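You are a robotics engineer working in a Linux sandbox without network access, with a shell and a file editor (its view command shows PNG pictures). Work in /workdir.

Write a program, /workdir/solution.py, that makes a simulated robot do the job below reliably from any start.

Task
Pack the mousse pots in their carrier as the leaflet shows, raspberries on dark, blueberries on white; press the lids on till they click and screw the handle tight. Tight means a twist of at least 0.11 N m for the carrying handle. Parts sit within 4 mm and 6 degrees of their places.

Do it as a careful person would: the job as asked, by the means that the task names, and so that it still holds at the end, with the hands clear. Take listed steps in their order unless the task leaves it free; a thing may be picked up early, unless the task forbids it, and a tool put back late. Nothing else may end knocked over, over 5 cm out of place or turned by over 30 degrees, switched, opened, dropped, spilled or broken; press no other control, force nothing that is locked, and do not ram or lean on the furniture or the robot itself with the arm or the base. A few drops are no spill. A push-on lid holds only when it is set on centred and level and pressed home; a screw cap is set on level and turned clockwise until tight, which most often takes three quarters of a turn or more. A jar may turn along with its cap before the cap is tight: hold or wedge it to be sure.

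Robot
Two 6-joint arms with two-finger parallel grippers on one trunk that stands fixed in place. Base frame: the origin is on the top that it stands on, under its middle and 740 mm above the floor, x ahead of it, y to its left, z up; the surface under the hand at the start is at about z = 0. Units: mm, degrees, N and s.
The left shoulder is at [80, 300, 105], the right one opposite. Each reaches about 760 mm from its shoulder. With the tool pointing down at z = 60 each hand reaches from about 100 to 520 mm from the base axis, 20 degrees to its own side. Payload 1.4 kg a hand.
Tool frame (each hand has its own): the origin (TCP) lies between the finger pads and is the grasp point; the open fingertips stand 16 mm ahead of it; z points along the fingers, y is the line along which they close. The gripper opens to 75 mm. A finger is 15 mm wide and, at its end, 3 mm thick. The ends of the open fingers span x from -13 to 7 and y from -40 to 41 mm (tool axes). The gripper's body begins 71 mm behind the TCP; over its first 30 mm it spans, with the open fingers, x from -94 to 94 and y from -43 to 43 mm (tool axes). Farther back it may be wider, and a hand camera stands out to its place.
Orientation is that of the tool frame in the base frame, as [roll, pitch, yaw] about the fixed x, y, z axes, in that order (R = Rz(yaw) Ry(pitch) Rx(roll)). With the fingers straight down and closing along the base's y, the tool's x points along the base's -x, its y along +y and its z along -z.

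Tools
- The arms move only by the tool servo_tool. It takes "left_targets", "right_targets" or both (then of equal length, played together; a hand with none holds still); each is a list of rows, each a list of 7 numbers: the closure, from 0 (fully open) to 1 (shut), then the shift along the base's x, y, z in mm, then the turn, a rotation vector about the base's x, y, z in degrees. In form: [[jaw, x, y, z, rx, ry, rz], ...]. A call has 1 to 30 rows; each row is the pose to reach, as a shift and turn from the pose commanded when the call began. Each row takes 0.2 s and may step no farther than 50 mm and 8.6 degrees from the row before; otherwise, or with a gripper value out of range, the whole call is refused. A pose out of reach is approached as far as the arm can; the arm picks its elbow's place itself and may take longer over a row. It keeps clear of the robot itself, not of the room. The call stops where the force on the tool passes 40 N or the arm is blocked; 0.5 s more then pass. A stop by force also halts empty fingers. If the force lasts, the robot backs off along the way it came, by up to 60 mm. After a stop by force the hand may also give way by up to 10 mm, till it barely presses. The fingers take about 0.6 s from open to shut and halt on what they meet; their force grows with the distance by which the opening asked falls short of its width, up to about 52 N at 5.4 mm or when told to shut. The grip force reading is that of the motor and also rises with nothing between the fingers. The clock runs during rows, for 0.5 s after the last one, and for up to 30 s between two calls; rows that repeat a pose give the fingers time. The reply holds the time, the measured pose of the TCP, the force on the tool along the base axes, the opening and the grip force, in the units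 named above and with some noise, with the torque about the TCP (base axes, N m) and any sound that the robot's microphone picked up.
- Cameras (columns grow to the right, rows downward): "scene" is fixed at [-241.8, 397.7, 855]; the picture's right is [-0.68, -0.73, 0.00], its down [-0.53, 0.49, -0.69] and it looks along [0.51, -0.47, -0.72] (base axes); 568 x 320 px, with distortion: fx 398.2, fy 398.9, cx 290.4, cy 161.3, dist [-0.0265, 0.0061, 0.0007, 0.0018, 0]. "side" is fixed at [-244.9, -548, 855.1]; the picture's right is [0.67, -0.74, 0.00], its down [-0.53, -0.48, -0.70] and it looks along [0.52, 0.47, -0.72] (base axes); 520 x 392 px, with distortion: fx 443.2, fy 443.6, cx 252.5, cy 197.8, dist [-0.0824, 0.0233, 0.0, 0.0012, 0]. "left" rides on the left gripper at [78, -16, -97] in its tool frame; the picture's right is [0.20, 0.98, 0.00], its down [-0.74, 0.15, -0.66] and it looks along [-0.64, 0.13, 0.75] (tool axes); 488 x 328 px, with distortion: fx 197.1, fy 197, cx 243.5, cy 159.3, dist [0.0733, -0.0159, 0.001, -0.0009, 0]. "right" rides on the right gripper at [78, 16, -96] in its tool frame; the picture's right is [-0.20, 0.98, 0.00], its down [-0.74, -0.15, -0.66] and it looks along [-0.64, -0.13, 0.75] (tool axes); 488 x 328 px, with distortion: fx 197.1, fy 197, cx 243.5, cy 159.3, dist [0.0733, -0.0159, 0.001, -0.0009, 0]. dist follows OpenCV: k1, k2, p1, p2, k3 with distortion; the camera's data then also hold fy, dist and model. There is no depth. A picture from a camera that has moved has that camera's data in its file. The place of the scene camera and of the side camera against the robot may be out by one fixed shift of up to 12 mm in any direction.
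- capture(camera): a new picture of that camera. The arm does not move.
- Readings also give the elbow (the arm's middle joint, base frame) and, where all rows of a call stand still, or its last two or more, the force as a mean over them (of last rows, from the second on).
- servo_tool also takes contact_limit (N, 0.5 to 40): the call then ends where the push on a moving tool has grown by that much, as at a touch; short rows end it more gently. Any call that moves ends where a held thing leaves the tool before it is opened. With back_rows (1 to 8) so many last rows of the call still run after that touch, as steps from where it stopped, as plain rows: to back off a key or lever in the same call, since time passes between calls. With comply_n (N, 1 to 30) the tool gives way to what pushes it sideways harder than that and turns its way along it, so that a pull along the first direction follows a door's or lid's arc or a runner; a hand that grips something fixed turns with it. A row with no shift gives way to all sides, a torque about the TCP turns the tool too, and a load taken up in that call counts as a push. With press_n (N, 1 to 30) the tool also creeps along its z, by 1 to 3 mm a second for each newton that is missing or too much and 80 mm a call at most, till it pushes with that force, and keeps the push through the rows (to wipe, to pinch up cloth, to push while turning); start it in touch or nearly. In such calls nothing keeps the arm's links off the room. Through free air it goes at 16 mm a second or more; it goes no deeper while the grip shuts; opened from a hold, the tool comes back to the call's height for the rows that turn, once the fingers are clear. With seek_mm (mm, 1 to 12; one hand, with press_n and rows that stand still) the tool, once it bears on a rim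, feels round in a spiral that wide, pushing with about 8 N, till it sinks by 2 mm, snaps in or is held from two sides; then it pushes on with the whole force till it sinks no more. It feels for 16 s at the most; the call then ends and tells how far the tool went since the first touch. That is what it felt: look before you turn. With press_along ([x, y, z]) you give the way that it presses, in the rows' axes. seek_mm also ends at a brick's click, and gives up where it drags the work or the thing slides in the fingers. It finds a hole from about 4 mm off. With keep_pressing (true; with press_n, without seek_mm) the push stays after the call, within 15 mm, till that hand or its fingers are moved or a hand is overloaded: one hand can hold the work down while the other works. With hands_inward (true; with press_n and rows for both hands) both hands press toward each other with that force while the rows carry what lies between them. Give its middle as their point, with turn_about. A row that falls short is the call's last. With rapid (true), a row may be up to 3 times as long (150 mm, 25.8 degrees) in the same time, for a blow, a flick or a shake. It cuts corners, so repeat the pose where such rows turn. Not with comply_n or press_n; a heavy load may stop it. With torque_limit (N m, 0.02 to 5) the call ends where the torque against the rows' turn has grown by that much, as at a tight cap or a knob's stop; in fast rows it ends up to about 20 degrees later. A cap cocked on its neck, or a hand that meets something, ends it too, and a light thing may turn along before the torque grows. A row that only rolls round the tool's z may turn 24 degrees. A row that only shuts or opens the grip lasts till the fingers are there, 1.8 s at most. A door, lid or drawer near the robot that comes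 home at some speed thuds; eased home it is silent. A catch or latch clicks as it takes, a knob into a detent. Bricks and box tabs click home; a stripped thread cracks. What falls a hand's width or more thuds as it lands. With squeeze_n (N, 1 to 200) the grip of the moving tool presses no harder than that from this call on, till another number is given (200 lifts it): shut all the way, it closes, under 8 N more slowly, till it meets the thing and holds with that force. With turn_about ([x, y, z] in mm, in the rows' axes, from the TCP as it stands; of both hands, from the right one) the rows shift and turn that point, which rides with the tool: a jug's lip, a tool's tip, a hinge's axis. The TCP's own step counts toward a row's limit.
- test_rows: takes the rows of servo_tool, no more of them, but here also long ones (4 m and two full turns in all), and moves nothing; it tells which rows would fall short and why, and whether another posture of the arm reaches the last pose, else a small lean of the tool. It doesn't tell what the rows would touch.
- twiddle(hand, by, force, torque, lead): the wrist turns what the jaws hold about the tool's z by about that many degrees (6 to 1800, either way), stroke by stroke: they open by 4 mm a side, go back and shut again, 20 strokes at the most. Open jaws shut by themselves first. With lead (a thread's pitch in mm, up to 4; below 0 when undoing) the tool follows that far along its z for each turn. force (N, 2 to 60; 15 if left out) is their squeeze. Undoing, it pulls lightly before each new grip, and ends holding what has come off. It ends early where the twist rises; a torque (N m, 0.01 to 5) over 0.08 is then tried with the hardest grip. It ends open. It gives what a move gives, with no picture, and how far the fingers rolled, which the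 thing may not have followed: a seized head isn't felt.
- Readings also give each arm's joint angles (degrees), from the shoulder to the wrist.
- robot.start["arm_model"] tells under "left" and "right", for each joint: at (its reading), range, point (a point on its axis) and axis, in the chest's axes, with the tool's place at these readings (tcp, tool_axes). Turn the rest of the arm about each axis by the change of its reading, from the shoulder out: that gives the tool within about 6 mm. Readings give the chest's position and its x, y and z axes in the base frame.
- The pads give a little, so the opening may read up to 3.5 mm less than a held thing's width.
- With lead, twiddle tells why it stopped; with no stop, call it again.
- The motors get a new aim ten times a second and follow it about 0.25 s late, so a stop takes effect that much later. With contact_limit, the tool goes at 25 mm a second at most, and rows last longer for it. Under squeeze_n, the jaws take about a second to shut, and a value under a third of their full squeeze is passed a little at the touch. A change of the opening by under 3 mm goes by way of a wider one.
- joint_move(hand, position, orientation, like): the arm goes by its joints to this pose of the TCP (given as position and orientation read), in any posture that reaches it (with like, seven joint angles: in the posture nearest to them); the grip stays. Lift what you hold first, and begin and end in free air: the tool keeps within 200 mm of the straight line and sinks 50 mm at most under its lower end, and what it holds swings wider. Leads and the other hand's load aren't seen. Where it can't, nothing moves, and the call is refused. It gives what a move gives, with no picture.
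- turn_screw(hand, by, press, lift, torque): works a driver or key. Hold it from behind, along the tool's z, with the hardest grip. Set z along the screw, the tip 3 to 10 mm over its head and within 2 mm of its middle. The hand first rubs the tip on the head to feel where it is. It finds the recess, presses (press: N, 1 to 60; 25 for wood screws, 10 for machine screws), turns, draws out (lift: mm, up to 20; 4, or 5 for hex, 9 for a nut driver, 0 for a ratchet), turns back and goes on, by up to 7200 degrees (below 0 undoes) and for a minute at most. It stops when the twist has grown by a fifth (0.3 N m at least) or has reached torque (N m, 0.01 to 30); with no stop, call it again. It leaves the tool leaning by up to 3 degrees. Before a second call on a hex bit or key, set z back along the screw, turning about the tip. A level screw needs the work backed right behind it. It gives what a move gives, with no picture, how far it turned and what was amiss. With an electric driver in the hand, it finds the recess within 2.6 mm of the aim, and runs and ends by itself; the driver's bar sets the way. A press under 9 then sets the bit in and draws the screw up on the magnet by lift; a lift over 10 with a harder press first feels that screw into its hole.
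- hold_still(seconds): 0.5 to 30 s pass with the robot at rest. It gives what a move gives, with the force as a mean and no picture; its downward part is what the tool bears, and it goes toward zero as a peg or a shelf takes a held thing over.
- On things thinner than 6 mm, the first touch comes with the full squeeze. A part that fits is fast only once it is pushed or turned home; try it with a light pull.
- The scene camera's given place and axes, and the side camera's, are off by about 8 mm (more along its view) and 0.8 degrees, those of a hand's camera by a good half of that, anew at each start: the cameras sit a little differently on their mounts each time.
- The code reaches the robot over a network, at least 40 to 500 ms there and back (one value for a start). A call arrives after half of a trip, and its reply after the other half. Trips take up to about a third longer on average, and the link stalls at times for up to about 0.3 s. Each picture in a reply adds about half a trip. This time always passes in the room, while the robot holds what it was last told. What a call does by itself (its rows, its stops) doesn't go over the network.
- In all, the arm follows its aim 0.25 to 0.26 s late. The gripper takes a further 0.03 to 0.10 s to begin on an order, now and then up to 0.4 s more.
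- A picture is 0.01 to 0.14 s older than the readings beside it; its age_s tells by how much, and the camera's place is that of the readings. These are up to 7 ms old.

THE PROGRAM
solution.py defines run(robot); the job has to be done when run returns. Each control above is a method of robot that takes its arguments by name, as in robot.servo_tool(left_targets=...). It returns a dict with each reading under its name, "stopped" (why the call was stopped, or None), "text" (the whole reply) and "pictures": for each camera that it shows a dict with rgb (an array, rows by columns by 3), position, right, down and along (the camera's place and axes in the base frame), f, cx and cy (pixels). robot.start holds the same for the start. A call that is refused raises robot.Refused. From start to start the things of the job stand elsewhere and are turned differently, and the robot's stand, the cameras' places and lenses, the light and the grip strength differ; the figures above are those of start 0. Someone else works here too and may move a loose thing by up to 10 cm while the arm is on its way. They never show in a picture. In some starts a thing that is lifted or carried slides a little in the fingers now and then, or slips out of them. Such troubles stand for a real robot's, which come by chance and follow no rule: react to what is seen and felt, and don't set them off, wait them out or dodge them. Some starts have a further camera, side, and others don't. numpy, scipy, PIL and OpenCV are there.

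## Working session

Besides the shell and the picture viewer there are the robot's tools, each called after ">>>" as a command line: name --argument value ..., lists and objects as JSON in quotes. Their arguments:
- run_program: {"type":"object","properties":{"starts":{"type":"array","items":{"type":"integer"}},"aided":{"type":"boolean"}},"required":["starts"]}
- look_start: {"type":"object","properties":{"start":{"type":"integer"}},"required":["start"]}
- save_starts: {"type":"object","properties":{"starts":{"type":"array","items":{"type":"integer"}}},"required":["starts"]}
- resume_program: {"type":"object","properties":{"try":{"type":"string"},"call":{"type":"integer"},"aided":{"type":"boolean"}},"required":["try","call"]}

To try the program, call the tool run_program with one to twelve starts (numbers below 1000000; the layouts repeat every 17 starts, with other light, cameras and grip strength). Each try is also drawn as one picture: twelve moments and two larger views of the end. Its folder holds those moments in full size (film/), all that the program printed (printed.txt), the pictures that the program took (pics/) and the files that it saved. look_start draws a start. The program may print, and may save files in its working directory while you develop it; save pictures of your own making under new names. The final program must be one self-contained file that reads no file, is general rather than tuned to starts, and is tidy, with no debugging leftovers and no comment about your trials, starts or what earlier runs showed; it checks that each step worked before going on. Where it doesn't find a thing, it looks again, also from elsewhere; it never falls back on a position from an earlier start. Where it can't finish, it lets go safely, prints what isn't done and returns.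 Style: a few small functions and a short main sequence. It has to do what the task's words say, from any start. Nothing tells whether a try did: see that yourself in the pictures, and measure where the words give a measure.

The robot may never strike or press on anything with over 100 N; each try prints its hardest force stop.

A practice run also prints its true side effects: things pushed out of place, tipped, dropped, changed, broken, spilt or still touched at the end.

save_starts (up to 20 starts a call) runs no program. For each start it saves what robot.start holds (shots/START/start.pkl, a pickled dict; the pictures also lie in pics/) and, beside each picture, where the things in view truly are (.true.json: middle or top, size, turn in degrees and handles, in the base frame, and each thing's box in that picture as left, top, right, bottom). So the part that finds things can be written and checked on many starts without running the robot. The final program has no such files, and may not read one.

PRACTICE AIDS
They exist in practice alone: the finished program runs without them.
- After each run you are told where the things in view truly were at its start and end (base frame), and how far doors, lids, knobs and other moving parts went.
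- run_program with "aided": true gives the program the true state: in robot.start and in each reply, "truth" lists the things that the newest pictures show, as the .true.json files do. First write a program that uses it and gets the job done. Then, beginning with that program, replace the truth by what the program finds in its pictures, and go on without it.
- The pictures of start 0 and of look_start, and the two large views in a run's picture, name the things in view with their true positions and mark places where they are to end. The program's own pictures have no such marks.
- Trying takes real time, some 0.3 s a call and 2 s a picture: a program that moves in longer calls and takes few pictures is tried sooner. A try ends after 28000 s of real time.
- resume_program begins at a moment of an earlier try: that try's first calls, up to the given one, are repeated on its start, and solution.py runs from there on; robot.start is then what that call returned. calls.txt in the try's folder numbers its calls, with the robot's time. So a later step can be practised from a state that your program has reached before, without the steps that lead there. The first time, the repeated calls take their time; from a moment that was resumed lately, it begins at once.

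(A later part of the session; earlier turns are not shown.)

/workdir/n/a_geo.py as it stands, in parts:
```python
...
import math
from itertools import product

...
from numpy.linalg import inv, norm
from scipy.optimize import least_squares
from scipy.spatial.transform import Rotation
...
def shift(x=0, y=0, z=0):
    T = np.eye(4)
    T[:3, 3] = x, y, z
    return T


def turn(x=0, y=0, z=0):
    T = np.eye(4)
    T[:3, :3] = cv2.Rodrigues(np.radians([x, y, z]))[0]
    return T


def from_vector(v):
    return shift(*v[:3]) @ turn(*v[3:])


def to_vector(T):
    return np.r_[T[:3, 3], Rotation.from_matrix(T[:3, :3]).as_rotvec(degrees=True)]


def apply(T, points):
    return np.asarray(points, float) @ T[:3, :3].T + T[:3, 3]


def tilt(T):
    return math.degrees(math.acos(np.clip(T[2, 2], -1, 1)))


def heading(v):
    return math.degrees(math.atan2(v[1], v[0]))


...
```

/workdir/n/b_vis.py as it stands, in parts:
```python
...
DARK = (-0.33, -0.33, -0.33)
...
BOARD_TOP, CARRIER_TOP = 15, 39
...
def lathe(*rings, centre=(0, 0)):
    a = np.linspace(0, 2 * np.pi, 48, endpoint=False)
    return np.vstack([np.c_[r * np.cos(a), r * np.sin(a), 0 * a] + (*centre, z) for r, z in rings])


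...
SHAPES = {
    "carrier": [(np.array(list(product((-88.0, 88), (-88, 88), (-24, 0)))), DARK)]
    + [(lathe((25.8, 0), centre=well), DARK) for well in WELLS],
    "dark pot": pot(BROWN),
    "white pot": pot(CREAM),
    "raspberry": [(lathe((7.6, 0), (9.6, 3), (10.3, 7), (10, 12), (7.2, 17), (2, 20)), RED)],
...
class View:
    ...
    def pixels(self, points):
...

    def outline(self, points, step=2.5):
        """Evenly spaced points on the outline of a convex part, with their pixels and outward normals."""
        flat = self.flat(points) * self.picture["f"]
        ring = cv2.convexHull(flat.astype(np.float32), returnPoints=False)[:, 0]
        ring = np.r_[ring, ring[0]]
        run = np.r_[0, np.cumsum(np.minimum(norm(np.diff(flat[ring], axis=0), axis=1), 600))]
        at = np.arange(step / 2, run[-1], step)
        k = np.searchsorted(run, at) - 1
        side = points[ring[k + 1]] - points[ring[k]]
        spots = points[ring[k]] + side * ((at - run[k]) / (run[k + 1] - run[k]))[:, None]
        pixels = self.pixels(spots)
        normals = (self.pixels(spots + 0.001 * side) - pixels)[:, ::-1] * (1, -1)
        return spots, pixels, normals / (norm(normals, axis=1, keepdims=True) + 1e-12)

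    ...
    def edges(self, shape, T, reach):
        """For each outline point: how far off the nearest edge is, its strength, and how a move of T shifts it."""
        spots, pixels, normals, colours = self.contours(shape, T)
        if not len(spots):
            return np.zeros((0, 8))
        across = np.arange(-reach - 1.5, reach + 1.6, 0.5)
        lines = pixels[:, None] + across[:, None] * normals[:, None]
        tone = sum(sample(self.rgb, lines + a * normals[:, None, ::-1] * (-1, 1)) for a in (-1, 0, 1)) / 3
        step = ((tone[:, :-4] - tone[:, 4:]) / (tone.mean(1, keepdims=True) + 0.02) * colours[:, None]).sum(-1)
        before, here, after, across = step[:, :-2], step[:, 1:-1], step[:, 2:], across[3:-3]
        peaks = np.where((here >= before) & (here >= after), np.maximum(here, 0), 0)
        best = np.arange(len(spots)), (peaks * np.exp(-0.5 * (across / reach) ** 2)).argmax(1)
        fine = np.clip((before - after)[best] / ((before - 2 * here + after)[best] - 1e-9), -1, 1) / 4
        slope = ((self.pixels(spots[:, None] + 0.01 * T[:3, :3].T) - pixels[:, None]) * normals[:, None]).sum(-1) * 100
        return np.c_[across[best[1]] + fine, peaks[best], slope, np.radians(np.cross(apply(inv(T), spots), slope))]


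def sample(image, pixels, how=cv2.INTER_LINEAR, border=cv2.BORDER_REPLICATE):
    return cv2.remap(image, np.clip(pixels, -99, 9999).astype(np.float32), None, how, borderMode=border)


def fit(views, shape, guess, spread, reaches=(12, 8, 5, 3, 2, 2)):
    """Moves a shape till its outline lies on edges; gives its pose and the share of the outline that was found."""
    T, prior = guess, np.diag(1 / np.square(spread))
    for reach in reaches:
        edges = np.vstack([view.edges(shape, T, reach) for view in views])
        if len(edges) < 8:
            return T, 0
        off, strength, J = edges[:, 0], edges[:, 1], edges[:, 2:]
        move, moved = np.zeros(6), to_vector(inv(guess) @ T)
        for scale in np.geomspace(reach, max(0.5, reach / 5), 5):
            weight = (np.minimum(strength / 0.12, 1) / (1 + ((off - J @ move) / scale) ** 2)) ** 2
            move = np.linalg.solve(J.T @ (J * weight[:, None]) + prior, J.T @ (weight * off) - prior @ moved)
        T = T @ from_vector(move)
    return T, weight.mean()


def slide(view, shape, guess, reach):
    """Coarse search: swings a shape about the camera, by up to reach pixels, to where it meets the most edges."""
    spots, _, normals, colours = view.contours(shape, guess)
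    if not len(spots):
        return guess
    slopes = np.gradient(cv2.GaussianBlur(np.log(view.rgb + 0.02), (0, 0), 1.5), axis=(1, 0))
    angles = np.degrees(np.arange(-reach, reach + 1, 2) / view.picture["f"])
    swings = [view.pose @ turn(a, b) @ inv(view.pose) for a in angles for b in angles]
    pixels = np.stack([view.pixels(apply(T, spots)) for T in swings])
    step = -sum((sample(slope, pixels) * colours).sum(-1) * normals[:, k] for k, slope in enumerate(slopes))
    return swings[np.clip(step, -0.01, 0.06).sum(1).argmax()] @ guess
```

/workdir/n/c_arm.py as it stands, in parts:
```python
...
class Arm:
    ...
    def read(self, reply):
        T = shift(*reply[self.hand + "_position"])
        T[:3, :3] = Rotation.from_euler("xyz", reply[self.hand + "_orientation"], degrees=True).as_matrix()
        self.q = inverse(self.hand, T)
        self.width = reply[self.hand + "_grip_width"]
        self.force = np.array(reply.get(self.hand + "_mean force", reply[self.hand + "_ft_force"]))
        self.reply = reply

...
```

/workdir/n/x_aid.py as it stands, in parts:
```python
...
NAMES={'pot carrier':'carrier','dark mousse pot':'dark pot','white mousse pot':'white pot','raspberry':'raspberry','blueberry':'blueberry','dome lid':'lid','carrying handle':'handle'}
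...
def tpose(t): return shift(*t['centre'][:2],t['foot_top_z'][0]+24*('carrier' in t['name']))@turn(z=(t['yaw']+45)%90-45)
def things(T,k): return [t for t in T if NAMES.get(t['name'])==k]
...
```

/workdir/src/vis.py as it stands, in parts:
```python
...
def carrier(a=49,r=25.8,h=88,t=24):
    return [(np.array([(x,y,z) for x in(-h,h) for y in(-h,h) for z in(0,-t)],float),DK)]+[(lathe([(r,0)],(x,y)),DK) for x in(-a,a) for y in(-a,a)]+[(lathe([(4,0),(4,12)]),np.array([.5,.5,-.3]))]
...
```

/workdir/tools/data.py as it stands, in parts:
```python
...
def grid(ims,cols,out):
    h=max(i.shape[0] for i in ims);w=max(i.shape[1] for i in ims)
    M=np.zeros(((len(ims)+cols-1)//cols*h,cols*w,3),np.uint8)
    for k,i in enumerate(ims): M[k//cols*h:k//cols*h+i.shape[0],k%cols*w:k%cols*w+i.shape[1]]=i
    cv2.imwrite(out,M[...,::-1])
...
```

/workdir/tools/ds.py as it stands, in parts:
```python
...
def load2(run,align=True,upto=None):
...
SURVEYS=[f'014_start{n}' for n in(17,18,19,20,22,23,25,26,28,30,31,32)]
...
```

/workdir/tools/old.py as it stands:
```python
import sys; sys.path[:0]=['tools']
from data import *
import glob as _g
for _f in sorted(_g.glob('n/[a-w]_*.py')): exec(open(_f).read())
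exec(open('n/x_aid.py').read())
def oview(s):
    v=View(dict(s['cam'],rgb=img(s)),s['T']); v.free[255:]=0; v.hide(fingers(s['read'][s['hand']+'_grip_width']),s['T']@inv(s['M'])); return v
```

View /workdir/v/a.png

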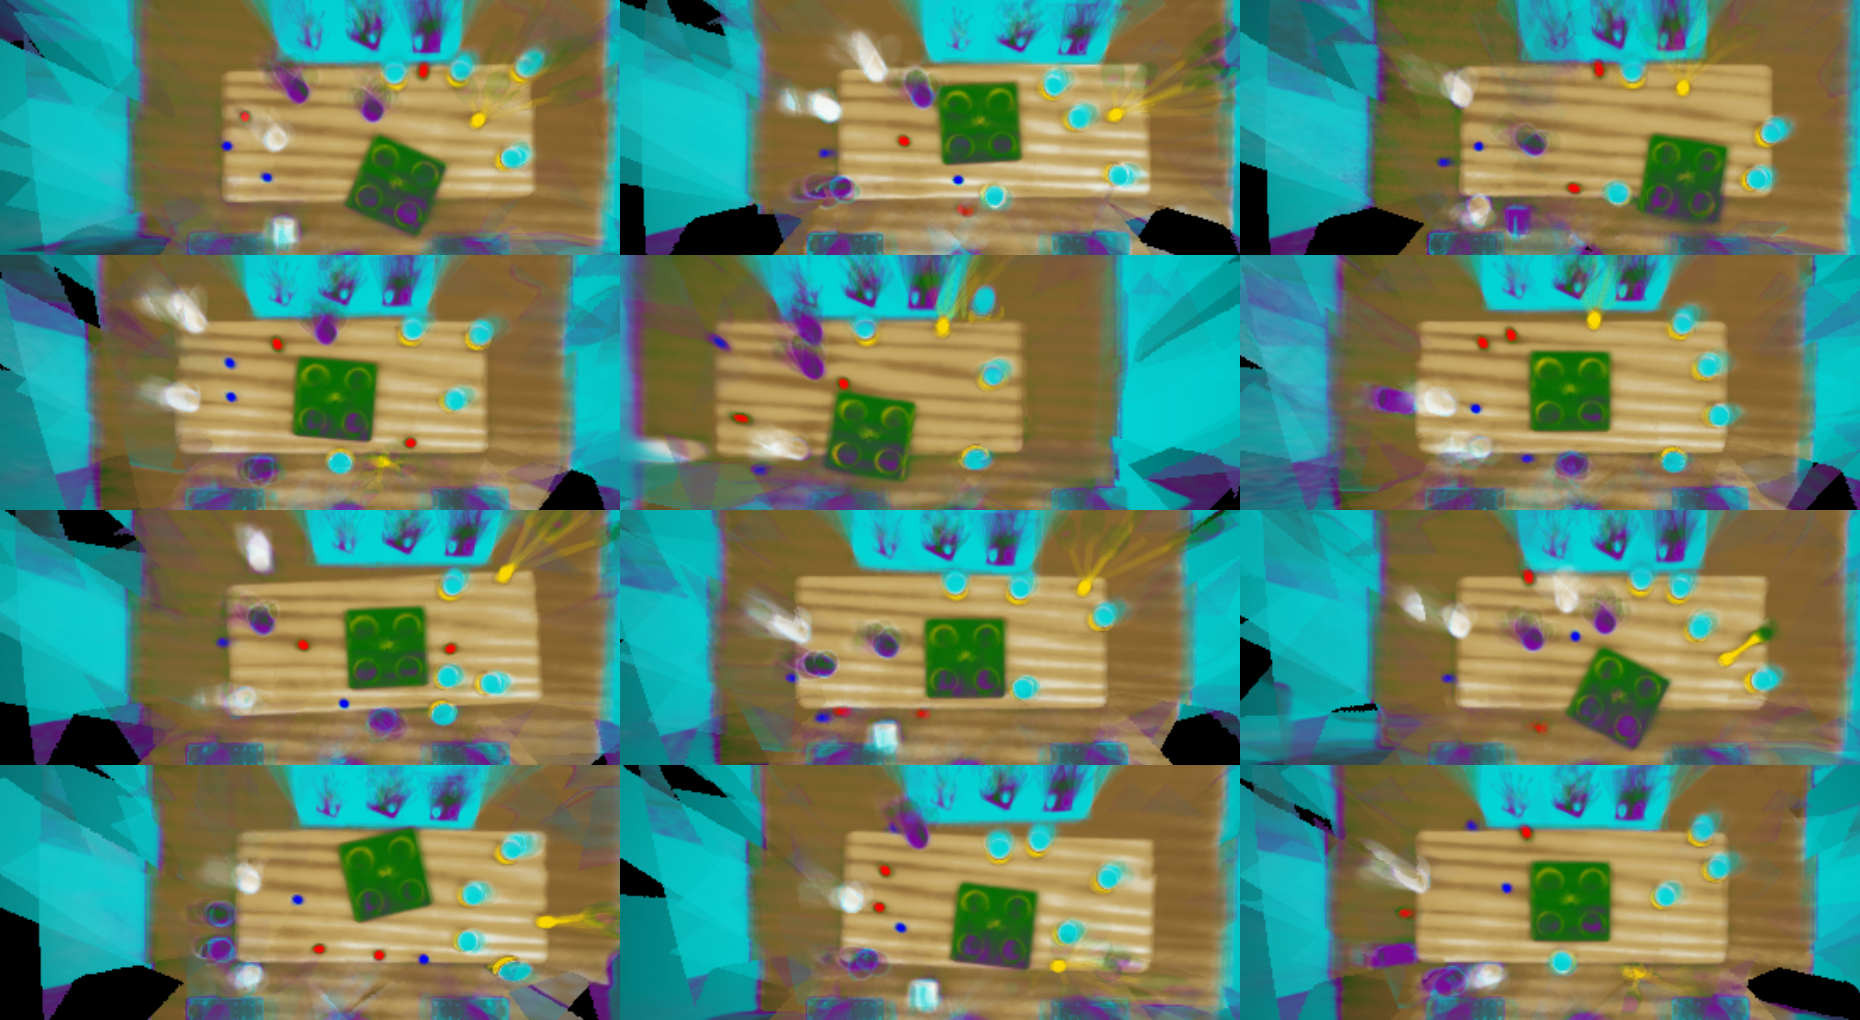

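```bash
cd /workdir && python3 - <<'E'
s=open('n/b_vis.py').read()
a=s.index('def fit('); b=s.index('def slide(')
s=s[:a]+'''def fit(views, shape, guess, spread, axes=None, reaches=(10, 6, 3, 2, 2)):
    """Moves a shape onto edges, by about `spread` along and round the axes; gives its pose and a score up to 1."""
    axes = shift(*apply(guess, shape[0][0].mean(0))) if axes is None else axes
    shape = [(apply(inv(axes) @ guess, points), colour) for points, colour in shape]
    T, prior = axes, np.diag(1 / np.square(spread))
    for reach in reaches:
        edges = np.vstack([np.zeros((0, 9))] + [view.edges(shape, T, reach) for view in views])
        if len(edges) < 8:
            return guess, 0
        off, strength, contrast, J = *edges.T[:3], edges[:, 3:]
        move, moved = np.zeros(6), to_vector(inv(axes) @ T)
        for scale in np.geomspace(reach, max(0.7, reach / 5), 5):
            weight = (np.minimum(strength / 0.12, 1) / (1 + ((off - J @ move) / scale) ** 2)) ** 2
            move = np.linalg.solve(J.T @ (J * weight[:, None]) + prior, J.T @ (weight * off) - prior @ moved)
        T = T @ from_vector(move)
    return T @ inv(axes) @ guess, np.tanh(contrast / 0.12).mean()


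'''+s[b:]
s=s.replace('''        """For each outline point: how far off the nearest edge is, its strength, and how a move of T shifts it."""''','''        """For each outline point: the nearest edge's offset and strength, the contrast here, and how T moves it."""''')
s=s.replace('return np.zeros((0, 8))','return np.zeros((0, 9))')
s=s.replace('''        return np.c_[across[best[1]] + fine, peaks[best], slope, np.radians(np.cross(apply(inv(T), spots), slope))]''','''        swing = np.radians(np.cross(apply(inv(T), spots), slope))
        return np.c_[across[best[1]] + fine, peaks[best], here[:, 2 * reach], slope, swing]''')
s=s.replace('''    def outline(self, points, step=2.5):''','''    def quality(self, points):
        """From 1 for points seen from straight above to 0 for hidden ones."""
        back = self.pose[:3, 3] - np.array(points, ndmin=3)
        free = sample(self.free, self.pixels(np.array(points, ndmin=3)), cv2.INTER_NEAREST, cv2.BORDER_CONSTANT)
        return free * (back[..., 2] / norm(back, axis=-1)) ** 2

    def hues(self, points):
        """Redness, yellowness and brightness at points, as logarithms."""
        r, g, b = np.moveaxis(np.log(sample(cv2.GaussianBlur(self.rgb, (0, 0), 1.2), self.pixels(points)) + 0.02), -1, 0)
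        return np.stack([r - g, g - b, g], -1)

    def outline(self, points, step=2.5):''')
s=s.replace('''    "carrier": [(np.array(list(product((-88.0, 88), (-88, 88), (-24, 0)))), DARK)]
''','''    "board": [(np.array(list(product((-160.0, 160), (-370, 370), [0]))), MAPLE)],
    "carrier": [(np.array(list(product((-88.0, 88), (-88, 88), (-24, 0)))), DARK)]
''').replace('GOLD = ','MAPLE = (0, 0.7, 0)\nGOLD = ')
open('n/b_vis.py','w').write(s)
s=open('n/a_geo.py').read()
s=s.replace('from itertools import product','from collections import namedtuple\nfrom itertools import product')
open('n/a_geo.py','w').write(s)
E
cat > n/f_see.py <<'E'
# ---------------------------------------------------------------- finding things

CELL = 4
GRID = np.dstack(np.mgrid[60:660:CELL, -660:840:CELL]).astype(float)
# Redness, yellowness and brightness against the board's, and their spread.
HUES = {
    "board": ((0, 0, 0), (0.025, 0.04, 0.25)),
    "table": ((0.07, 0.04, -0.25), (0.045, 0.06, 0.3)),
    "carrier": ((0.13, -0.04, -0.75), (0.05, 0.06, 0.3)),
    "dark pot": ((0.02, -0.18, -0.62), (0.05, 0.05, 0.3)),
    "white pot": ((-0.09, -0.09, 0.15), (0.03, 0.045, 0.3)),
    "lid": ((-0.11, -0.22, -0.05), (0.04, 0.05, 0.35)),
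    "handle": ((0.24, 1.1, -0.5), (0.12, 0.4, 0.5)),
    "raspberry": ((0.69, -0.36, -0.9), (0.2, 0.12, 0.5)),
    "blueberry": ((-0.28, -0.73, -0.73), (0.1, 0.15, 0.5)),
    "robot": ((-0.17, -0.32, -1), (0.05, 0.07, 0.5)),
}
# middle: height of the spot that shows its hue; solid: rings (inner and outer radius, bottom, top);
# grip: height at which it is held, depth: how far ahead of the TCP; seat: its foot above the carrier's top.
Kind = namedtuple("Kind", "count middle solid grip depth width opening squeeze seat")
POT = Kind(2, 28, [(-27, 26.5, 0, 50), (20.5, 23.5, 50, 58)], 44, 0, 52, 75, 25, -16)
KINDS = {
    "dark pot": POT,
    "white pot": POT,
    "raspberry": Kind(2, 9.5, [(-11, 11, 0, 20)], 9.5, 9, 20.5, 42, 6, 34),
    "blueberry": Kind(2, 8.5, [(-11, 10.5, 0, 17)], 8.5, 10, 20, 42, 6, 34),
    "lid": Kind(4, 16, [(-27, 27, 0, 32)], 7, 11, 52.5, 75, 35, 34),
    "handle": Kind(1, 8, [(-13, 13, 0, 15), (-5, 5, 15, 88), (-18, 18, 88, 114)], 102, 3, 34.5, 60, 25, 4),
}
SURE = 0.45  # score from which a thing counts as seen
LEVEL = (10, 10, 0.3, 0.05, 0.05, 15)
LEANING = (10, 10, 1.5, 3, 3, 15)


def grid_at(height):
    return np.dstack([GRID, 0 * GRID[..., 0] + height])


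def blur(image, mm):
    return cv2.GaussianBlur(image, (0, 0), mm / CELL)


def board_hue(views):
    """The hue of the brighter half of what lies in front of the robot."""
    points = grid_at(BOARD_TOP)
    ahead = (abs(GRID - (350, 60)) < (140, 190)).all(-1)
    hues = np.vstack([view.hues(points)[ahead & (view.quality(points) > 0.2)] for view in views])
    return np.median(hues[hues[:, 2] > np.median(hues[:, 2])], axis=0) - (0, 0, 0.1)


def likeness(views, height):
    """For each hue, a map from above of how far the views agree on it at this height."""
    means, spreads = np.array(list(HUES.values()), np.float32).transpose(1, 0, 2)
    points = grid_at(height)
    votes = np.zeros((*GRID.shape[:2], len(HUES)))
    for view in views:
        quality = view.quality(points)
        seen = quality > 0.05
        off = ((view.hues(points)[seen] - view.arm.board_hue)[:, None] - means) / spreads
        odds = (1 + (off**2).sum(-1) / 6) ** -4.5 / spreads.prod(1) ** 0.5
        votes[seen] += odds * (quality[seen] / odds.sum(1))[:, None]
    return dict(zip(HUES, np.moveaxis(votes, -1, 0) / (votes.sum(-1) + 0.03)))


def find_slab(like, half, yaws, top):
    """The pose of the rectangle that stands out most in a map."""
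    span = np.arange(-(max(half) // CELL + 20), max(half) // CELL + 21) * CELL
    best = []
    for yaw in yaws:
        out = (abs(np.dstack(np.meshgrid(span, span, indexing="ij")) @ turn(z=yaw)[:2, :2]) - half).max(-1)
        inside, rim = (out < 0) & (out > -50), (out > 0) & (out < 30)
        match = cv2.filter2D(like, -1, inside / inside.sum() - rim / rim.sum(), borderType=cv2.BORDER_CONSTANT)
        best.append((match.max(), yaw, *GRID.reshape(-1, 2)[match.argmax()]))
    _, yaw, x, y = max(best)
    return shift(x, y, top) @ turn(z=yaw)


def find_carrier(views):
    like = likeness(views, CARRIER_TOP)
    return find_slab(like["carrier"] + 0.7 * like["dark pot"], (88, 88), range(0, 90, 5), CARRIER_TOP)


def find_board(views):
    like = likeness(views, BOARD_TOP)
    guess = find_slab(like["board"] + like["white pot"], (160, 370), range(-20, 21, 2), BOARD_TOP)
    return fit(views, SHAPES["board"], guess, LEVEL)[0]


def along_grain(views, carrier):
    """The carrier's pose with x along its grain."""
    flat = np.dstack(np.mgrid[-80:81:2, -80:81:2])
    points = apply(carrier, np.dstack([flat, 0 * flat[..., 0]]))
    bare = (norm(abs(flat) - 49, axis=-1) > 33) & (norm(flat, axis=-1) > 22)
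    streaks = np.hstack([abs(np.array(np.gradient(blur(view.hues(points)[..., 2], 5))))[:, bare & (view.quality(points) > 0.3)]
                         for view in views])
    along_x, along_y = np.median(streaks, axis=1)
    return carrier @ turn(z=90 * (along_x > along_y))


def open_room(views):
    """A map of the distance to all that is large and not the table: wall, leaflet, unseen places."""
    like = likeness(views, 0)
    other = blur(like["board"] + like["table"] + like["carrier"], 4) < 0.4
    large = cv2.morphologyEx(other.astype(np.uint8), cv2.MORPH_OPEN, np.ones((41, 41)))
    large[(GRID[..., 0] < 180) & (abs(GRID[..., 1]) < 400)] = 0
    return CELL * (cv2.distanceTransform(1 - large, cv2.DIST_L2, 5) - cv2.distanceTransform(large, cv2.DIST_L2, 5))


def nearest_views(views, point, within=600):
    merit = [view.quality(point).item() / norm(view.pose[:3, 3] - point) for view in views]
    return [views[i] for i in np.argsort(merit)[::-1][:4] if merit[i] > 0.15 / within]


def resting(kind, xy, level, tip, yaw=0):
    """The pose of a thing tipped toward the heading yaw, with its middle over xy and its lowest point on a level."""
    T = shift(*xy) @ turn(z=yaw) @ turn(y=tip) @ shift(z=-KINDS[kind].middle)
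    return shift(z=level - min(apply(T, points)[:, 2].min() for points, _ in SHAPES[kind])) @ T


def recognise(views, kind, xy, levels):
    """Tries a kind of thing in the ways it can rest near xy; gives the best pose and its score."""
    def attempt(level, tip, yaw):
        guess = resting(kind, xy, level, tip, yaw)
        T, score = fit(views, SHAPES[kind], guess, LEANING if tip == 22 else LEVEL)
        return T, score - 0.05 * (tip > 0)

    views = nearest_views(views, np.r_[xy, levels[0] + KINDS[kind].middle])
    ways = [(0, 0)]
    if "berry" not in kind:
        ways += [(180, 0), *product([22], range(0, 360, 60)), *product([88], range(0, 360, 30))]
    return max((attempt(level, *way) for level in levels for way in ways), key=lambda result: result[1])


def box_distance(excess):
    return norm(np.maximum(excess, 0), axis=-1) + np.minimum(excess.max(-1), 0)


class Thing:
    """A part; `seat` is its pose in the carrier once it is packed."""

    def __init__(self, kind):
        self.kind, self.pose, self.score, self.seat = kind, shift(350, 0, -500), 0, None

    @property
    def middle(self):
        return apply(self.pose, (0, 0, KINDS[self.kind].middle))

    def distance(self, points):
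        x, y, z = np.moveaxis(apply(inv(self.pose), points), -1, 0)
        r = np.hypot(x, y)
        return np.min([box_distance(np.stack([np.maximum(r0 - r, r - r1), np.maximum(z0 - z, z - z1)], -1))
                       for r0, r1, z0, z1 in KINDS[self.kind].solid], axis=0)


class Scene:
    """Where everything is."""

    def __init__(self, views, carrier):
        self.carrier, self.board, self.room = along_grain(views, carrier), find_board(views), open_room(views)
        self.things = [Thing(kind) for kind in KINDS for _ in range(KINDS[kind].count)]
        self.update(views)

    def ground(self, xy):
        """The height of what a thing would rest on."""
        points = np.concatenate([xy, 0 * xy[..., :1]], -1)
        on_board, on_carrier = (abs(apply(inv(T), points)[..., :2]) for T in (self.board, self.carrier))
        height = np.select([norm(on_carrier - 49, axis=-1) < 25, on_carrier.max(-1) < 88, (on_board < (160, 370)).all(-1)],
                           [CARRIER_TOP + POT.seat, CARRIER_TOP, BOARD_TOP])
        for thing in self.things:
            if thing.seat is not None and "pot" in thing.kind:
                height[norm(xy - thing.pose[:2, 3], axis=-1) < 26] = CARRIER_TOP + KINDS["lid"].seat
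        return height

    def sightings(self, views, kind, known):
        """Fits a kind of thing to the spots of its hue that no known thing explains."""
        size = KINDS[kind].solid[0][1]
        like = likeness(views, self.ground(GRID) + KINDS[kind].middle)[kind] * (self.room > 0)
        spots = blur(like, size / 2.5) - 0.6 * blur(like, size * 1.3)
        peaks = (spots == cv2.dilate(spots, np.ones((9, 9)))) & (spots > 0.06)
        places = [xy for xy in GRID[peaks][np.argsort(-spots[peaks])]
                  if all(norm(xy - thing.middle[:2]) > size for thing in known if thing.kind == kind)]
        for xy in places[:KINDS[kind].count + 3]:
            levels = np.unique(self.ground(lathe((1, 0), (size / 2 + 6, 0), centre=xy)[:, :2]))
            yield (*recognise(views, kind, xy, levels), kind)

    def update(self, views):
        """Checks the loose things against new views, and looks in them for those that are not where they were."""
        for thing in self.things:
            near = nearest_views(views, thing.middle, 100)
            if near and thing.seat is None and thing.score > SURE:
                thing.score = fit(near, SHAPES[thing.kind], thing.pose, LEANING, reaches=(4, 2, 2))[1]
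        known = [thing for thing in self.things if thing.score > SURE]
        kinds = [kind for kind in KINDS if any(thing.kind == kind and thing not in known for thing in self.things)]
        found = [sighting for kind in kinds for sighting in self.sightings(views, kind, known)]
        self.found = found  #D
        for pose, score, kind in sorted(found, key=lambda sighting: -sighting[1]):
            middle = apply(pose, (0, 0, KINDS[kind].middle))
            lost = [thing for thing in self.things if thing.kind == kind and thing not in known]
            if lost and score > SURE and all(norm(middle - thing.middle) > 14 for thing in known):
                thing = min(lost, key=lambda thing: norm(middle - thing.middle))
                thing.pose, thing.score = pose, score
                known.append(thing)


E
mkdir -p n/exp; mv n/e[3-6].py n/exp/; sed -i 's#n/\$1.py#n/exp/$1.py#' mk
cat > tools/i1.py <<'E'
from ds import *
import sys,time
from multiprocessing import Pool
cv2.setNumThreads(1)
def one(run):
    V,arms,d=load2(run); V=V[2:]; o=[]; t0=time.time()
    for h,a in arms.items(): a.board_hue=board_hue([v for v in V if v.arm is a][:5])
    C=tpose(things(d['all'],'carrier')[0]); sc=Scene(V,C)
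    B=[t for t in d['all'] if 'board' in t['name']][0]
    o.append(f"{run} t{time.time()-t0:.0f} board {sc.board[:2,3]-B['centre'][:2]} {heading(sc.board[:3,0])-B['yaw']-90:.1f} grain {(heading(sc.carrier[:3,0])-things(d['all'],'carrier')[0]['yaw']+45)%180-45:.0f} carrier {to_vector(inv(C)@find_carrier(V[:5]+V[11:16]))[[0,1,5]]}")
    used=[]; s=''
    for t in d['all']:
        k=NAMES.get(t['name'])
        if k in(None,'carrier'): continue
        c=np.array(t['centre']); th=min([x for x in sc.things if x.kind==k],key=lambda x:norm(apply(x.pose,(0,0,t['size'][2]/2))-c)); e=apply(th.pose,(0,0,t['size'][2]/2))-c
        if norm(e)>3.5 or (abs(tilt(th.pose)-t['tilt'])>6 and 'berry' not in k): o.append(f"   BAD {k} {c} T{t['tilt']} err {e} tilt {tilt(th.pose):.0f} score {th.score:.2f}")
        s+=f"{k[0]}{th.score*100:.0f} "
    F=[(round(sco,2),k,apply(P,(0,0,KINDS[k].middle)).round().tolist(),round(tilt(P))) for P,sco,k in sc.found if sco>.35 and all(norm(apply(P,(0,0,t['size'][2]/2))-t['centre'])>12 for t in things(d['all'],k))]
    o.append('   '+s+' FALSE '+' '.join(f'{a}{k[0]}{c}T{t}' for a,k,c,t in F))
    return '\n'.join(o),np.dstack([np.clip(sc.room,0,200)+55*(sc.room>0)]*3).astype('u1')[::-1,::-1]
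if __name__=='__main__':
    R=Pool(2).map(one,[f'014_start{n}' for n in sys.argv[1:]] or SURVEYS); print('\n'.join(r[0] for r in R)); grid([r[1] for r in R],3,'v/a.png')
E
export OMP_NUM_THREADS=1 OPENBLAS_NUM_THREADS=1; rm -f v/*.png; time python3 tools/i1.py
```

```text
014_start17 t11 board [-0.46  0.25] 0.1 grain 0 carrier [ 0.39 -0.92 88.  ]
   BAD dark pot [443. 116.  44.] T0 err [ -46.19 -174.15   -0.09] tilt 0 score 0.54
   BAD white pot [329. 169.  44.] T0 err [-1.41  0.92  1.74] tilt 11 score 0.48
   BAD blueberry [242. 190.  24.] T0 err [-3.5  -1.31 -0.55] tilt 0 score 0.73
   BAD lid [ 490. -263.   31.] T0 err [ -5.85 151.06   0.38] tilt 0 score 0.68
   BAD lid [ 499. -414.   31.] T0 err [-213.44   29.02    0.11] tilt 0 score 0.73
   BAD lid [ 287. -381.   31.] T0 err [-1.44 -3.98  0.11] tilt 0 score 0.73
   d54 r81 w60 b85 w48 b73 d54 r84 l68 l68 l73 l73 h82  FALSE 0.52l[264.0, -656.0, 25.0]T26 0.5l[227.0, -656.0, 25.0]T26 0.52l[166.0, -656.0, 25.0]T26
014_start18 t13 board [-0.43 -0.62] -0.2 grain 0 carrier [-3.94  1.21 -3.  ]
   d84 r76 w70 b91 w79 b85 d64 r86 l60 l59 l66 l68 h76  FALSE 0.49d[219.0, 312.0, 37.0]T15 0.64w[413.0, 367.0, 26.0]T88 0.44l[366.0, -660.0, 23.0]T31
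014_start19 t13 board [-0.41 -0.99] -0.1 grain 0 carrier [-3.12  0.52 89.  ]
   BAD white pot [436. 299.  44.] T0 err [-3.16 -2.33 -0.47] tilt 0 score 0.75
   BAD blueberry [317. 258.  24.] T0 err [-4.03 -0.85 -0.54] tilt 0 score 0.76
   BAD white pot [169. 257.  35.] T22 err [263.84  39.67   8.53] tilt 0 score 0.75
   BAD dark pot [141. 164.  26.] T88 err [175.27 -35.5   17.7 ] tilt 0 score 0.65
   d65 r92 w75 b76 w75 b84 d65 r65 l60 l78 l56 l73 h73  FALSE 0.38l[173.0, -650.0, 24.0]T27 0.4l[221.0, -651.0, 24.0]T27
014_start20 t13 board [-0.78  0.78] 0.0 grain 0 carrier [ 1.08 -0.91  5.  ]
   BAD lid [ 317. -251.   31.] T0 err [151.21 -57.7   -0.14] tilt 0 score 0.76
   d65 r85 w70 b88 w76 b89 d76 r82 l76 l76 l63 l60 h63  FALSE 0.65l[579.0, -554.0, 24.0]T32 0.36l[314.0, -559.0, 23.0]T31
014_start22 t12 board [-0.41 -1.13] 0.1 grain 0 carrier [-0.67 -2.13 89.  ]
   BAD white pot [201. 401.  44.] T0 err [ 149. -401. -515.] tilt 0 score 0.00
   BAD white pot [196. 677.  26.] T88 err [ 154. -677. -497.] tilt 0 score 0.00
   BAD blueberry [154. 511.   9.] T0 err [-2.03  2.91 -0.51] tilt 0 score 0.63
   BAD lid [481. 240.  31.] T0 err [ 50.55 -70.98  -9.87] tilt 37 score 0.62
   d54 r92 w0 b92 w0 b63 d82 r81 l62 l70 l74 l61 h79  FALSE 0.41w[204.0, 420.0, 28.0]T0 0.42l[538.0, 190.0, 22.0]T27 0.62l[532.0, 169.0, 21.0]T37
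014_start23 t12 board [-0.35  0.92] -0.1 grain 0 carrier [-1.  0.  0.]
   BAD lid [ 494. -221.   31.] T0 err [-2.79  0.37  3.15] tilt 3 score 0.78
   d69 r91 w65 b82 w64 b91 d77 r89 l78 l77 l63 l73 h70  FALSE 0.43l[544.0, -155.0, 23.0]T36 0.52l[229.0, -559.0, 25.0]T30
014_start25 t11 board [-0.31  0.11] -0.2 grain 0 carrier [-2.   0.1 -3. ]
   d60 r63 w84 b90 w56 b77 d79 r91 l80 l64 l64 l77 h86  FALSE 0.52l[282.0, -654.0, 24.0]T27
014_start26 t13 board [-0.64  0.92] -0.0 grain 0 carrier [-2. -1.  0.]
   BAD blueberry [265. 423.  10.] T72 err [-1.95  3.92 -1.47] tilt 0 score 0.72
   BAD dark pot [290. 337.  44.] T0 err [  44.77 -146.98    0.12] tilt 0 score 0.78
   d78 r78 w57 b72 w72 b87 d78 r82 l70 l77 l76 l55 h83  FALSE 0.38l[276.0, -559.0, 23.0]T30
014_start28 t12 board [-0.79 -1.59] -0.1 grain 0 carrier [-1.78 -0.91 92.  ]
   BAD white pot [444.  49.  44.] T0 err [-60.32 253.29  -0.22] tilt 0 score 0.70
   d69 w70 b92 w70 b87 d68 r72 l80 l73 l71 l62 h67 r85  FALSE 0.48l[229.0, -654.0, 25.0]T26
014_start30 t12 board [-0.61  0.23] -0.3 grain 0 carrier [-2.67  1.7   1.  ]
   BAD dark pot [305. 298.  29.] T0 err [-78.84   5.8    0.47] tilt 0 score 0.68
   BAD lid [ 179. -386.   26.] T25 err [-3.81 -4.57 -2.02] tilt 25 score 0.72
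   d68 r91 w58 b86 w58 b66 d68 r90 l72 l63 l73 l65 h86  FALSE 0.38l[174.0, -401.0, 16.0]T0
014_start31 t15 board [-0.07 -0.29] -0.0 grain 0 carrier [-0.24  1.99 92.  ]
   BAD blueberry [521. 180.  10.] T72 err [ 4.22  1.04 -1.47] tilt 0 score 0.62
   d58 r86 w82 b62 w71 b91 d77 r91 l82 l70 l78 l59 h62  FALSE 0.42l[276.0, -656.0, 25.0]T26
014_start32 t12 board [-0.58  0.14] -0.3 grain 0 carrier [-1.  1.  0.]
   BAD dark pot [214. 440.  35.] T20 err [-2.83  1.54  2.07] tilt 22 score 0.62
   BAD white pot [385. 395.  44.] T0 err [2.07 3.83 0.04] tilt 0 score 0.66
   BAD lid [ 415. -304.   31.] T0 err [-3.08 -0.37  3.41] tilt 7 score 0.58
   d62 r78 w59 b80 w66 b70 d48 r74 l58 l61 l66 l75 h77  FALSE 0.55w[403.0, 438.0, 26.0]T88 0.54r[307.0, 418.0, 24.0]T0
real	1m20.299s
user	2m32.297s
sys	0m1.613s
```

View /workdir/v/a.png

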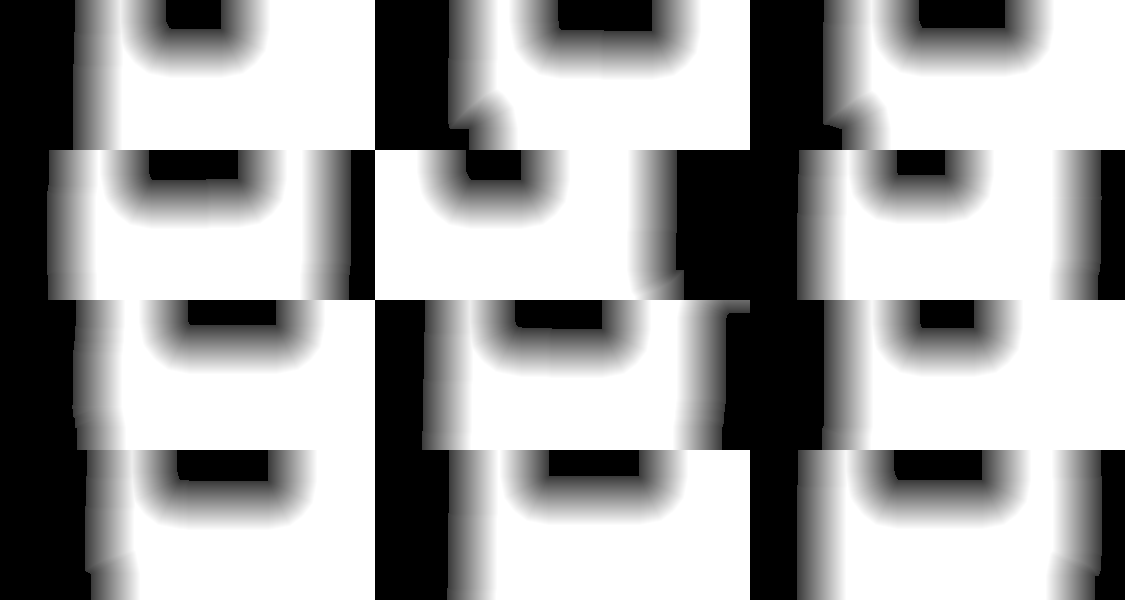

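```bash
cd /workdir && cat > tools/i2.py <<'E'
from ds import *
import sys
E=[]
for run in SURVEYS:
    V,arms,d=load2(run); sh=[]
    for t in d['all']:
        k=NAMES.get(t['name'])
        if k and t['tilt']<3: sh+=[(apply(tpose(t),p),c) for p,c in SHAPES[k]]
        if 'board' in t['name']: sh+=[(apply(shift(*t['centre'][:2],15)@turn(z=t['yaw']+90),p),c) for p,c in SHAPES['board']]
    row=[]
    for v in V[2:]:
        s=[(p,c) for p,c in sh if v.quality(p.mean(0)).item()>.1 and len(p)>4]
        f=v.pose[:3,3]+v.pose[:3,2]*230
        if not s: row.append([np.nan]*7); continue
        T,sc=fit([v],s,np.eye(4),(5,5,5,1,1,1),shift(*f)); row.append(np.r_[to_vector(inv(shift(*f))@T@shift(*f)),sc])
    E.append(row)
E=np.array(E)
for i in range(22): print(i,V[2+i].q.round(),'mean',np.nanmedian(E[:,i],0),'sd',np.nanstd(E[:,i,:6],0))
E
python3 tools/i2.py
```

```text
0 [ 4. -6. 99. 86. -0. 89.] mean [-1.31  0.31  0.14 -0.03  0.18 -0.14  0.75] sd [0.79 0.82 1.35 0.24 0.27 0.47]
1 [ 3.  8. 85. 85. -0. 13.] mean [-1.53 -0.8   0.21 -0.19 -0.08 -0.19  0.77] sd [0.58 1.28 0.91 0.27 0.19 0.15]
2 [ 15.  -9. 101.  86.   0. -69.] mean [-0.89  0.62  0.2  -0.21  0.07  0.09  0.76] sd [0.93 0.79 0.48 0.15 0.18 0.12]
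3 [ 58.   3.  91.  84.   0. -73.] mean [-0.19  0.33  0.36  0.15  0.17  0.09  0.83] sd [0.59 0.45 1.06 0.14 0.2  0.11]
4 [38. 10. 83. 86.  0. 57.] mean [-0.18 -1.01  0.63 -0.29 -0.07 -0.31  0.85] sd [0.53 0.42 0.45 0.18 0.23 0.16]
5 [50. 31. 54. 85.  1. 59.] mean [-1.26  0.31  0.44 -0.13 -0.11  0.01  0.85] sd [0.52 0.49 0.12 0.11 0.18 0.22]
6 [60. 19. 70. 85. -9. 39.] mean [ 0.14 -0.11  1.18 -0.08 -0.11  0.04  0.84] sd [0.29 0.42 0.54 0.11 0.21 0.12]
7 [46. 28. 51. 82. 14. -5.] mean [ 0.07 -0.55  0.19  0.11 -0.04 -0.25  0.84] sd [0.62 0.49 0.37 0.13 0.22 0.11]
8 [51. 15. 75. 86. -0. -0.] mean [-0.62 -0.12  0.72 -0.11 -0.08 -0.05  0.8 ] sd [0.25 0.32 0.63 0.12 0.26 0.17]
9 [ 55.  23.  60.  83. -12. -27.] mean [-0.52  0.08  0.45  0.03 -0.22 -0.03  0.85] sd [0.32 0.23 0.25 0.1  0.18 0.13]
10 [ 50.  27.  59.  84.  -1. -62.] mean [ 0.58 -0.74  0.33  0.08  0.07 -0.23  0.82] sd [0.48 0.21 0.28 0.11 0.18 0.12]
11 [ -4.  -6. 100.  85.   0. -90.] mean [-1.39 -0.96  0.7   0.36  0.23 -0.1   0.79] sd [0.86 0.9  1.04 0.32 0.19 0.17]
12 [ -2.   9.  84.  86.  -0. -13.] mean [-1.68  0.32  0.01  0.22 -0.05 -0.01  0.79] sd [0.92 1.02 0.96 0.25 0.26 0.2 ]
13 [-16. -10. 102.  86.   0.  69.] mean [-1.7  -0.27  0.15  0.22  0.02 -0.34  0.79] sd [0.75 0.61 0.7  0.2  0.21 0.14]
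14 [-58.   3.  91.  85.   0.  72.] mean [-1.22 -0.29 -0.1  -0.18 -0.23 -0.23  0.87] sd [1.16 1.29 0.74 0.28 0.23 0.17]
15 [-38.   9.  83.  86.  -0. -57.] mean [-0.45  0.59  0.06  0.26  0.06  0.05  0.85] sd [0.43 0.51 0.94 0.25 0.28 0.17]
16 [-44.  20.  69.  85.   1.  59.] mean [-0.67  0.13  0.31 -0.25 -0.24 -0.23  0.84] sd [0.49 0.23 0.28 0.11 0.28 0.19]
17 [-33.   7.  85.  84.  -9.  41.] mean [-0.4   0.54  0.2  -0.21 -0.14  0.16  0.86] sd [0.53 0.28 0.26 0.16 0.23 0.23]
18 [-49.  17.  65.  82.  14.  -5.] mean [-0.6   0.44  0.5  -0.19 -0.28 -0.13  0.86] sd [0.43 0.33 0.2  0.16 0.21 0.17]
19 [-44.   3.  90.  85.   0.  -0.] mean [ 0.26  0.73  0.55 -0.08 -0.05  0.01  0.85] sd [0.31 0.29 0.41 0.11 0.26 0.13]
20 [-40.  14.  72.  85. -11. -27.] mean [ 0.05  0.57  0.37 -0.25 -0.14  0.11  0.84] sd [0.44 0.43 0.26 0.16 0.18 0.15]
21 [-46.  17.  73.  83.  -1. -62.] mean [-1.03 -0.83  0.62  0.05 -0.11 -0.2   0.84] sd [0.3  0.22 0.18 0.14 0.19 0.13]
```

```bash
cd /workdir && python3 - <<'E'
s=open('n/b_vis.py').read()
a=s.index('def fit('); b=s.index('def slide(')
s=s[:a]+'''def fit(views, shape, guess, spread, axes=None, reaches=(10, 6, 3, 2, 2)):
    """Moves a shape onto edges, by about `spread` along and round the axes, each view being off by a mm or so.

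    Gives its pose as the first view has it, and a score up to 1.
    """
    axes = shift(*apply(guess, shape[0][0].mean(0))) if axes is None else axes
    shape = [(apply(inv(axes) @ guess, points), colour) for points, colour in shape]
    prior = np.diag(1 / np.square(np.r_[spread, np.ones(3 * len(views))]))
    T, slack = axes, np.zeros((len(views), 3))
    for reach in reaches:
        edges = [view.edges(shape, T @ shift(*d), reach) for view, d in zip(views, slack)]
        if sum(map(len, edges)) < 8:
            return guess, 0
        off, strength, contrast = np.vstack(edges).T[:3]
        J = np.c_[np.vstack(edges)[:, 3:], block_diag(*(e[:, 3:6] for e in edges))]
        worth = np.concatenate([np.full(len(e), 50 / (len(e) + 50)) for e in edges])
        move, moved = np.zeros(len(prior)), np.r_[to_vector(inv(axes) @ T), slack.ravel()]
        for scale in np.geomspace(reach, max(0.7, reach / 5), 5):
            weight = worth * (np.minimum(strength / 0.12, 1) / (1 + ((off - J @ move) / scale) ** 2)) ** 2
            move = np.linalg.solve(J.T @ (J * weight[:, None]) + prior, J.T @ (weight * off) - prior @ moved)
        T, slack = T @ from_vector(move[:6]), slack + move[6:].reshape(-1, 3)
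    return T @ shift(*slack[0]) @ inv(axes) @ guess, np.tanh(contrast / 0.12).mean()


'''+s[b:]
open('n/b_vis.py','w').write(s)
s=open('n/a_geo.py').read()
s=s.replace('from scipy.optimize','from scipy.linalg import block_diag\nfrom scipy.optimize')
open('n/a_geo.py','w').write(s)
s=open('n/f_see.py').read()
s=s.replace('''    other = blur(like["board"] + like["table"] + like["carrier"], 4) < 0.4
    large = cv2.morphologyEx(other.astype(np.uint8), cv2.MORPH_OPEN, np.ones((41, 41)))
''','''    _, patches = cv2.connectedComponents(np.uint8(blur(like["board"] + like["table"] + like["carrier"], 4) > 0.4))
    other = np.pad(np.uint8(patches != np.bincount(patches[patches > 0]).argmax()), 41, "edge")
    large = cv2.morphologyEx(other, cv2.MORPH_OPEN, np.ones((41, 41)))[41:-41, 41:-41]
''')
s=s.replace('''[kind] * (self.room > 0)
''','''[kind]
''').replace('& (spots > 0.06)','& (spots > 0.06) & (self.room > size / 2)')
s=s.replace('''            yield (*recognise(views, kind, xy, levels), kind)''','''            r = recognise(views, kind, xy, levels); SP[r[1]] = spots[(GRID == xy).all(-1)][0]  #D
            yield (*r, kind)''').replace('SURE = ','SP = {}  #D\nSURE = ')
s=s.replace('all(norm(middle - thing.middle) > 14 for thing in known)','all(thing.distance(middle) > 0.7 * KINDS[kind].middle\n                                             for thing in known if thing.seat is None)')
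s=s.replace('LEVEL = (10, 10, 0.3, 0.05, 0.05, 15)\nLEANING = (10, 10, 1.5, 3, 3, 15)','LEVEL = (15, 15, 0.3, 0.05, 0.05, 20)\nLEANING = (15, 15, 2, 4, 4, 30)')
open('n/f_see.py','w').write(s)
s=open('tools/i1.py').read()
s=s.replace('''{th.score*100:.0f} "''','''{th.score*100:.0f}/{SP.get(th.score,0)*100:.0f} "''').replace('(round(sco,2),k','(f"{sco*100:.0f}/{SP[sco]*100:.0f}",k').replace('sco>.35','sco>.4')
open('tools/i1.py','w').write(s)
E
export OMP_NUM_THREADS=1 OPENBLAS_NUM_THREADS=1; rm -f v/*.png; time python3 tools/i1.py
```

```text
014_start17 t13 board [-1.76 -0.93] 0.2 grain 0 carrier [ 0.39 -0.92 88.  ]
   BAD raspberry [386. 242.  25.] T0 err [-3.48 -1.61 -0.53] tilt 0 score 0.87
   BAD lid [ 499. -414.   31.] T0 err [ -9.56 149.68  -0.74] tilt 0 score 0.70
   BAD lid [ 287. -381.   31.] T0 err [-1.44 -4.01  0.01] tilt 0 score 0.73
   d52/58 r87/59 w63/56 b88/68 w68/53 b89/68 d64/58 r87/71 l70/55 l72/57 l70/55 l73/62 h84/72  FALSE 53/57l[266.0, -657.0, 25.0]T26 51/56l[229.0, -656.0, 24.0]T26 52/56l[166.0, -656.0, 25.0]T26
014_start18 t13 board [-2.61 -0.78] -0.2 grain 0 carrier [-3.94  1.21 -3.  ]
   d84/61 r92/75 w78/56 b93/72 w84/68 b90/73 d79/48 r88/76 l66/60 l77/60 l69/67 l72/61 h85/72  FALSE 53/34d[218.0, 311.0, 38.0]T16 64/43w[413.0, 367.0, 25.0]T88 43/56l[366.0, -659.0, 24.0]T30 50/56l[381.0, -657.0, 24.0]T30
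014_start19 t13 board [-2.05 -1.42] -0.1 grain 0 carrier [-3.12  0.52 89.  ]
   BAD white pot [436. 299.  44.] T0 err [-4.21 -1.98 -0.48] tilt 0 score 0.80
   BAD blueberry [317. 258.  24.] T0 err [-4.12 -0.98 -0.58] tilt 0 score 0.83
   BAD white pot [169. 257.  35.] T22 err [262.79  40.02   8.52] tilt 0 score 0.80
   BAD lid [ 346. -428.   31.] T0 err [-1.81 -3.47  0.16] tilt 0 score 0.82
   d78/37 r93/76 w80/49 b83/70 w80/49 b89/74 d54/58 r83/68 l60/64 l82/60 l74/56 l75/65 h79/72  FALSE 44/59l[220.0, -651.0, 25.0]T26
014_start20 t13 board [-2.86  1.2 ] 0.0 grain 0 carrier [ 1.08 -0.91  5.  ]
   d66/62 r89/74 w71/59 b90/74 w79/56 b91/70 d77/45 r87/77 l58/66 l82/60 l70/64 l71/59 h64/70  FALSE 
014_start22 t12 board [-0.32 -0.63] 0.1 grain 0 carrier [-0.67 -2.13 89.  ]
   BAD white pot [201. 401.  44.] T0 err [  2.22  18.51 -15.29] tilt 0 score 0.45
   BAD white pot [196. 677.  26.] T88 err [   7.22 -257.49    2.71] tilt 0 score 0.45
   d62/55 r94/68 w45/64 b93/32 w45/64 b68/40 d83/50 r86/77 l70/49 l74/57 l85/62 l72/59 h83/68  FALSE 45/64w[203.0, 420.0, 28.0]T0 57/40l[532.0, 106.0, 21.0]T38
014_start23 t14 board [-0.84  0.45] -0.1 grain 0 carrier [-1.  0.  0.]
   d71/61 r94/75 w69/65 b87/75 w69/55 b93/76 d79/52 r93/76 l83/60 l77/61 l64/66 l76/65 h71/69  FALSE 
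014_start25 t13 board [-1.    0.38] -0.2 grain 0 carrier [-2.   0.1 -3. ]
   BAD dark pot [392. 200.  44.] T0 err [-3.2  -1.58 -1.2 ] tilt 0 score 0.80
   d80/47 r85/77 w85/64 b92/75 w66/56 b79/65 d80/56 r93/76 l84/61 l68/64 l67/68 l80/63 h88/69  FALSE 52/57l[282.0, -654.0, 24.0]T27 67/57l[168.0, -691.0, 16.0]T180
014_start26 t15 board [-2.69  1.22] -0.0 grain 0 carrier [-2. -1.  0.]
   BAD blueberry [265. 423.  10.] T72 err [-1.93  4.01 -1.55] tilt 0 score 0.73
   BAD lid [ 238. -130.   31.] T0 err [234.01   7.81   0.41] tilt 0 score 0.73
   BAD handle [ 479. -276.   72.] T0 err [-3.07  2.04 -0.82] tilt 0 score 0.86
   d82/48 r80/78 w63/61 b73/54 w73/55 b89/72 d81/35 r85/73 l73/60 l81/61 l78/61 l73/60 h86/71  FALSE 70/38l[655.0, -553.0, 24.0]T29
014_start28 t14 board [-1.07 -1.53] -0.1 grain 0 carrier [-1.78 -0.91 92.  ]
   BAD white pot [444.  49.  44.] T0 err [-60.2  253.34  -0.13] tilt 0 score 0.74
   d74/60 w74/54 b94/74 w74/54 b90/70 d74/61 r77/76 l82/61 l78/56 l75/69 l67/54 h68/72 r87/67  FALSE 52/58l[249.0, -656.0, 24.0]T26 55/53l[470.0, -663.0, 24.0]T30
014_start30 t11 board [-2.19  0.  ] -0.2 grain 0 carrier [-2.67  1.7   1.  ]
   BAD dark pot [305. 298.  29.] T0 err [-79.04   5.69   0.24] tilt 0 score 0.76
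   BAD lid [ 179. -386.   26.] T25 err [-3.76 -4.31 -1.79] tilt 24 score 0.72
   d76/54 r92/76 w67/56 b88/75 w73/51 b92/73 d76/54 r90/75 l72/51 l66/68 l75/61 l67/67 h89/70  FALSE 
014_start31 t15 board [-0.51 -1.09] 0.0 grain 0 carrier [-0.24  1.99 92.  ]
   d61/58 r91/76 w83/64 b62/33 w70/57 b93/73 d84/49 r91/74 l83/65 l72/68 l82/63 l58/69 h65/71  FALSE 44/56l[286.0, -656.0, 24.0]T26 44/54l[411.0, -662.0, 24.0]T30
014_start32 t13 board [-1.73  0.98] -0.3 grain 0 carrier [-1.  1.  0.]
   BAD dark pot [214. 440.  35.] T20 err [-2.87  1.48  2.08] tilt 22 score 0.70
   BAD white pot [385. 395.  44.] T0 err [ 0.52  3.53 -0.47] tilt 0 score 0.69
   d70/60 r82/71 w67/58 b89/71 w69/36 b79/56 d66/54 r80/67 l71/60 l67/64 l67/66 l81/59 h77/72  FALSE 55/33w[411.0, 448.0, 25.0]T88 55/10r[306.0, 418.0, 25.0]T0
real	1m25.136s
user	2m42.903s
sys	0m1.485s
```

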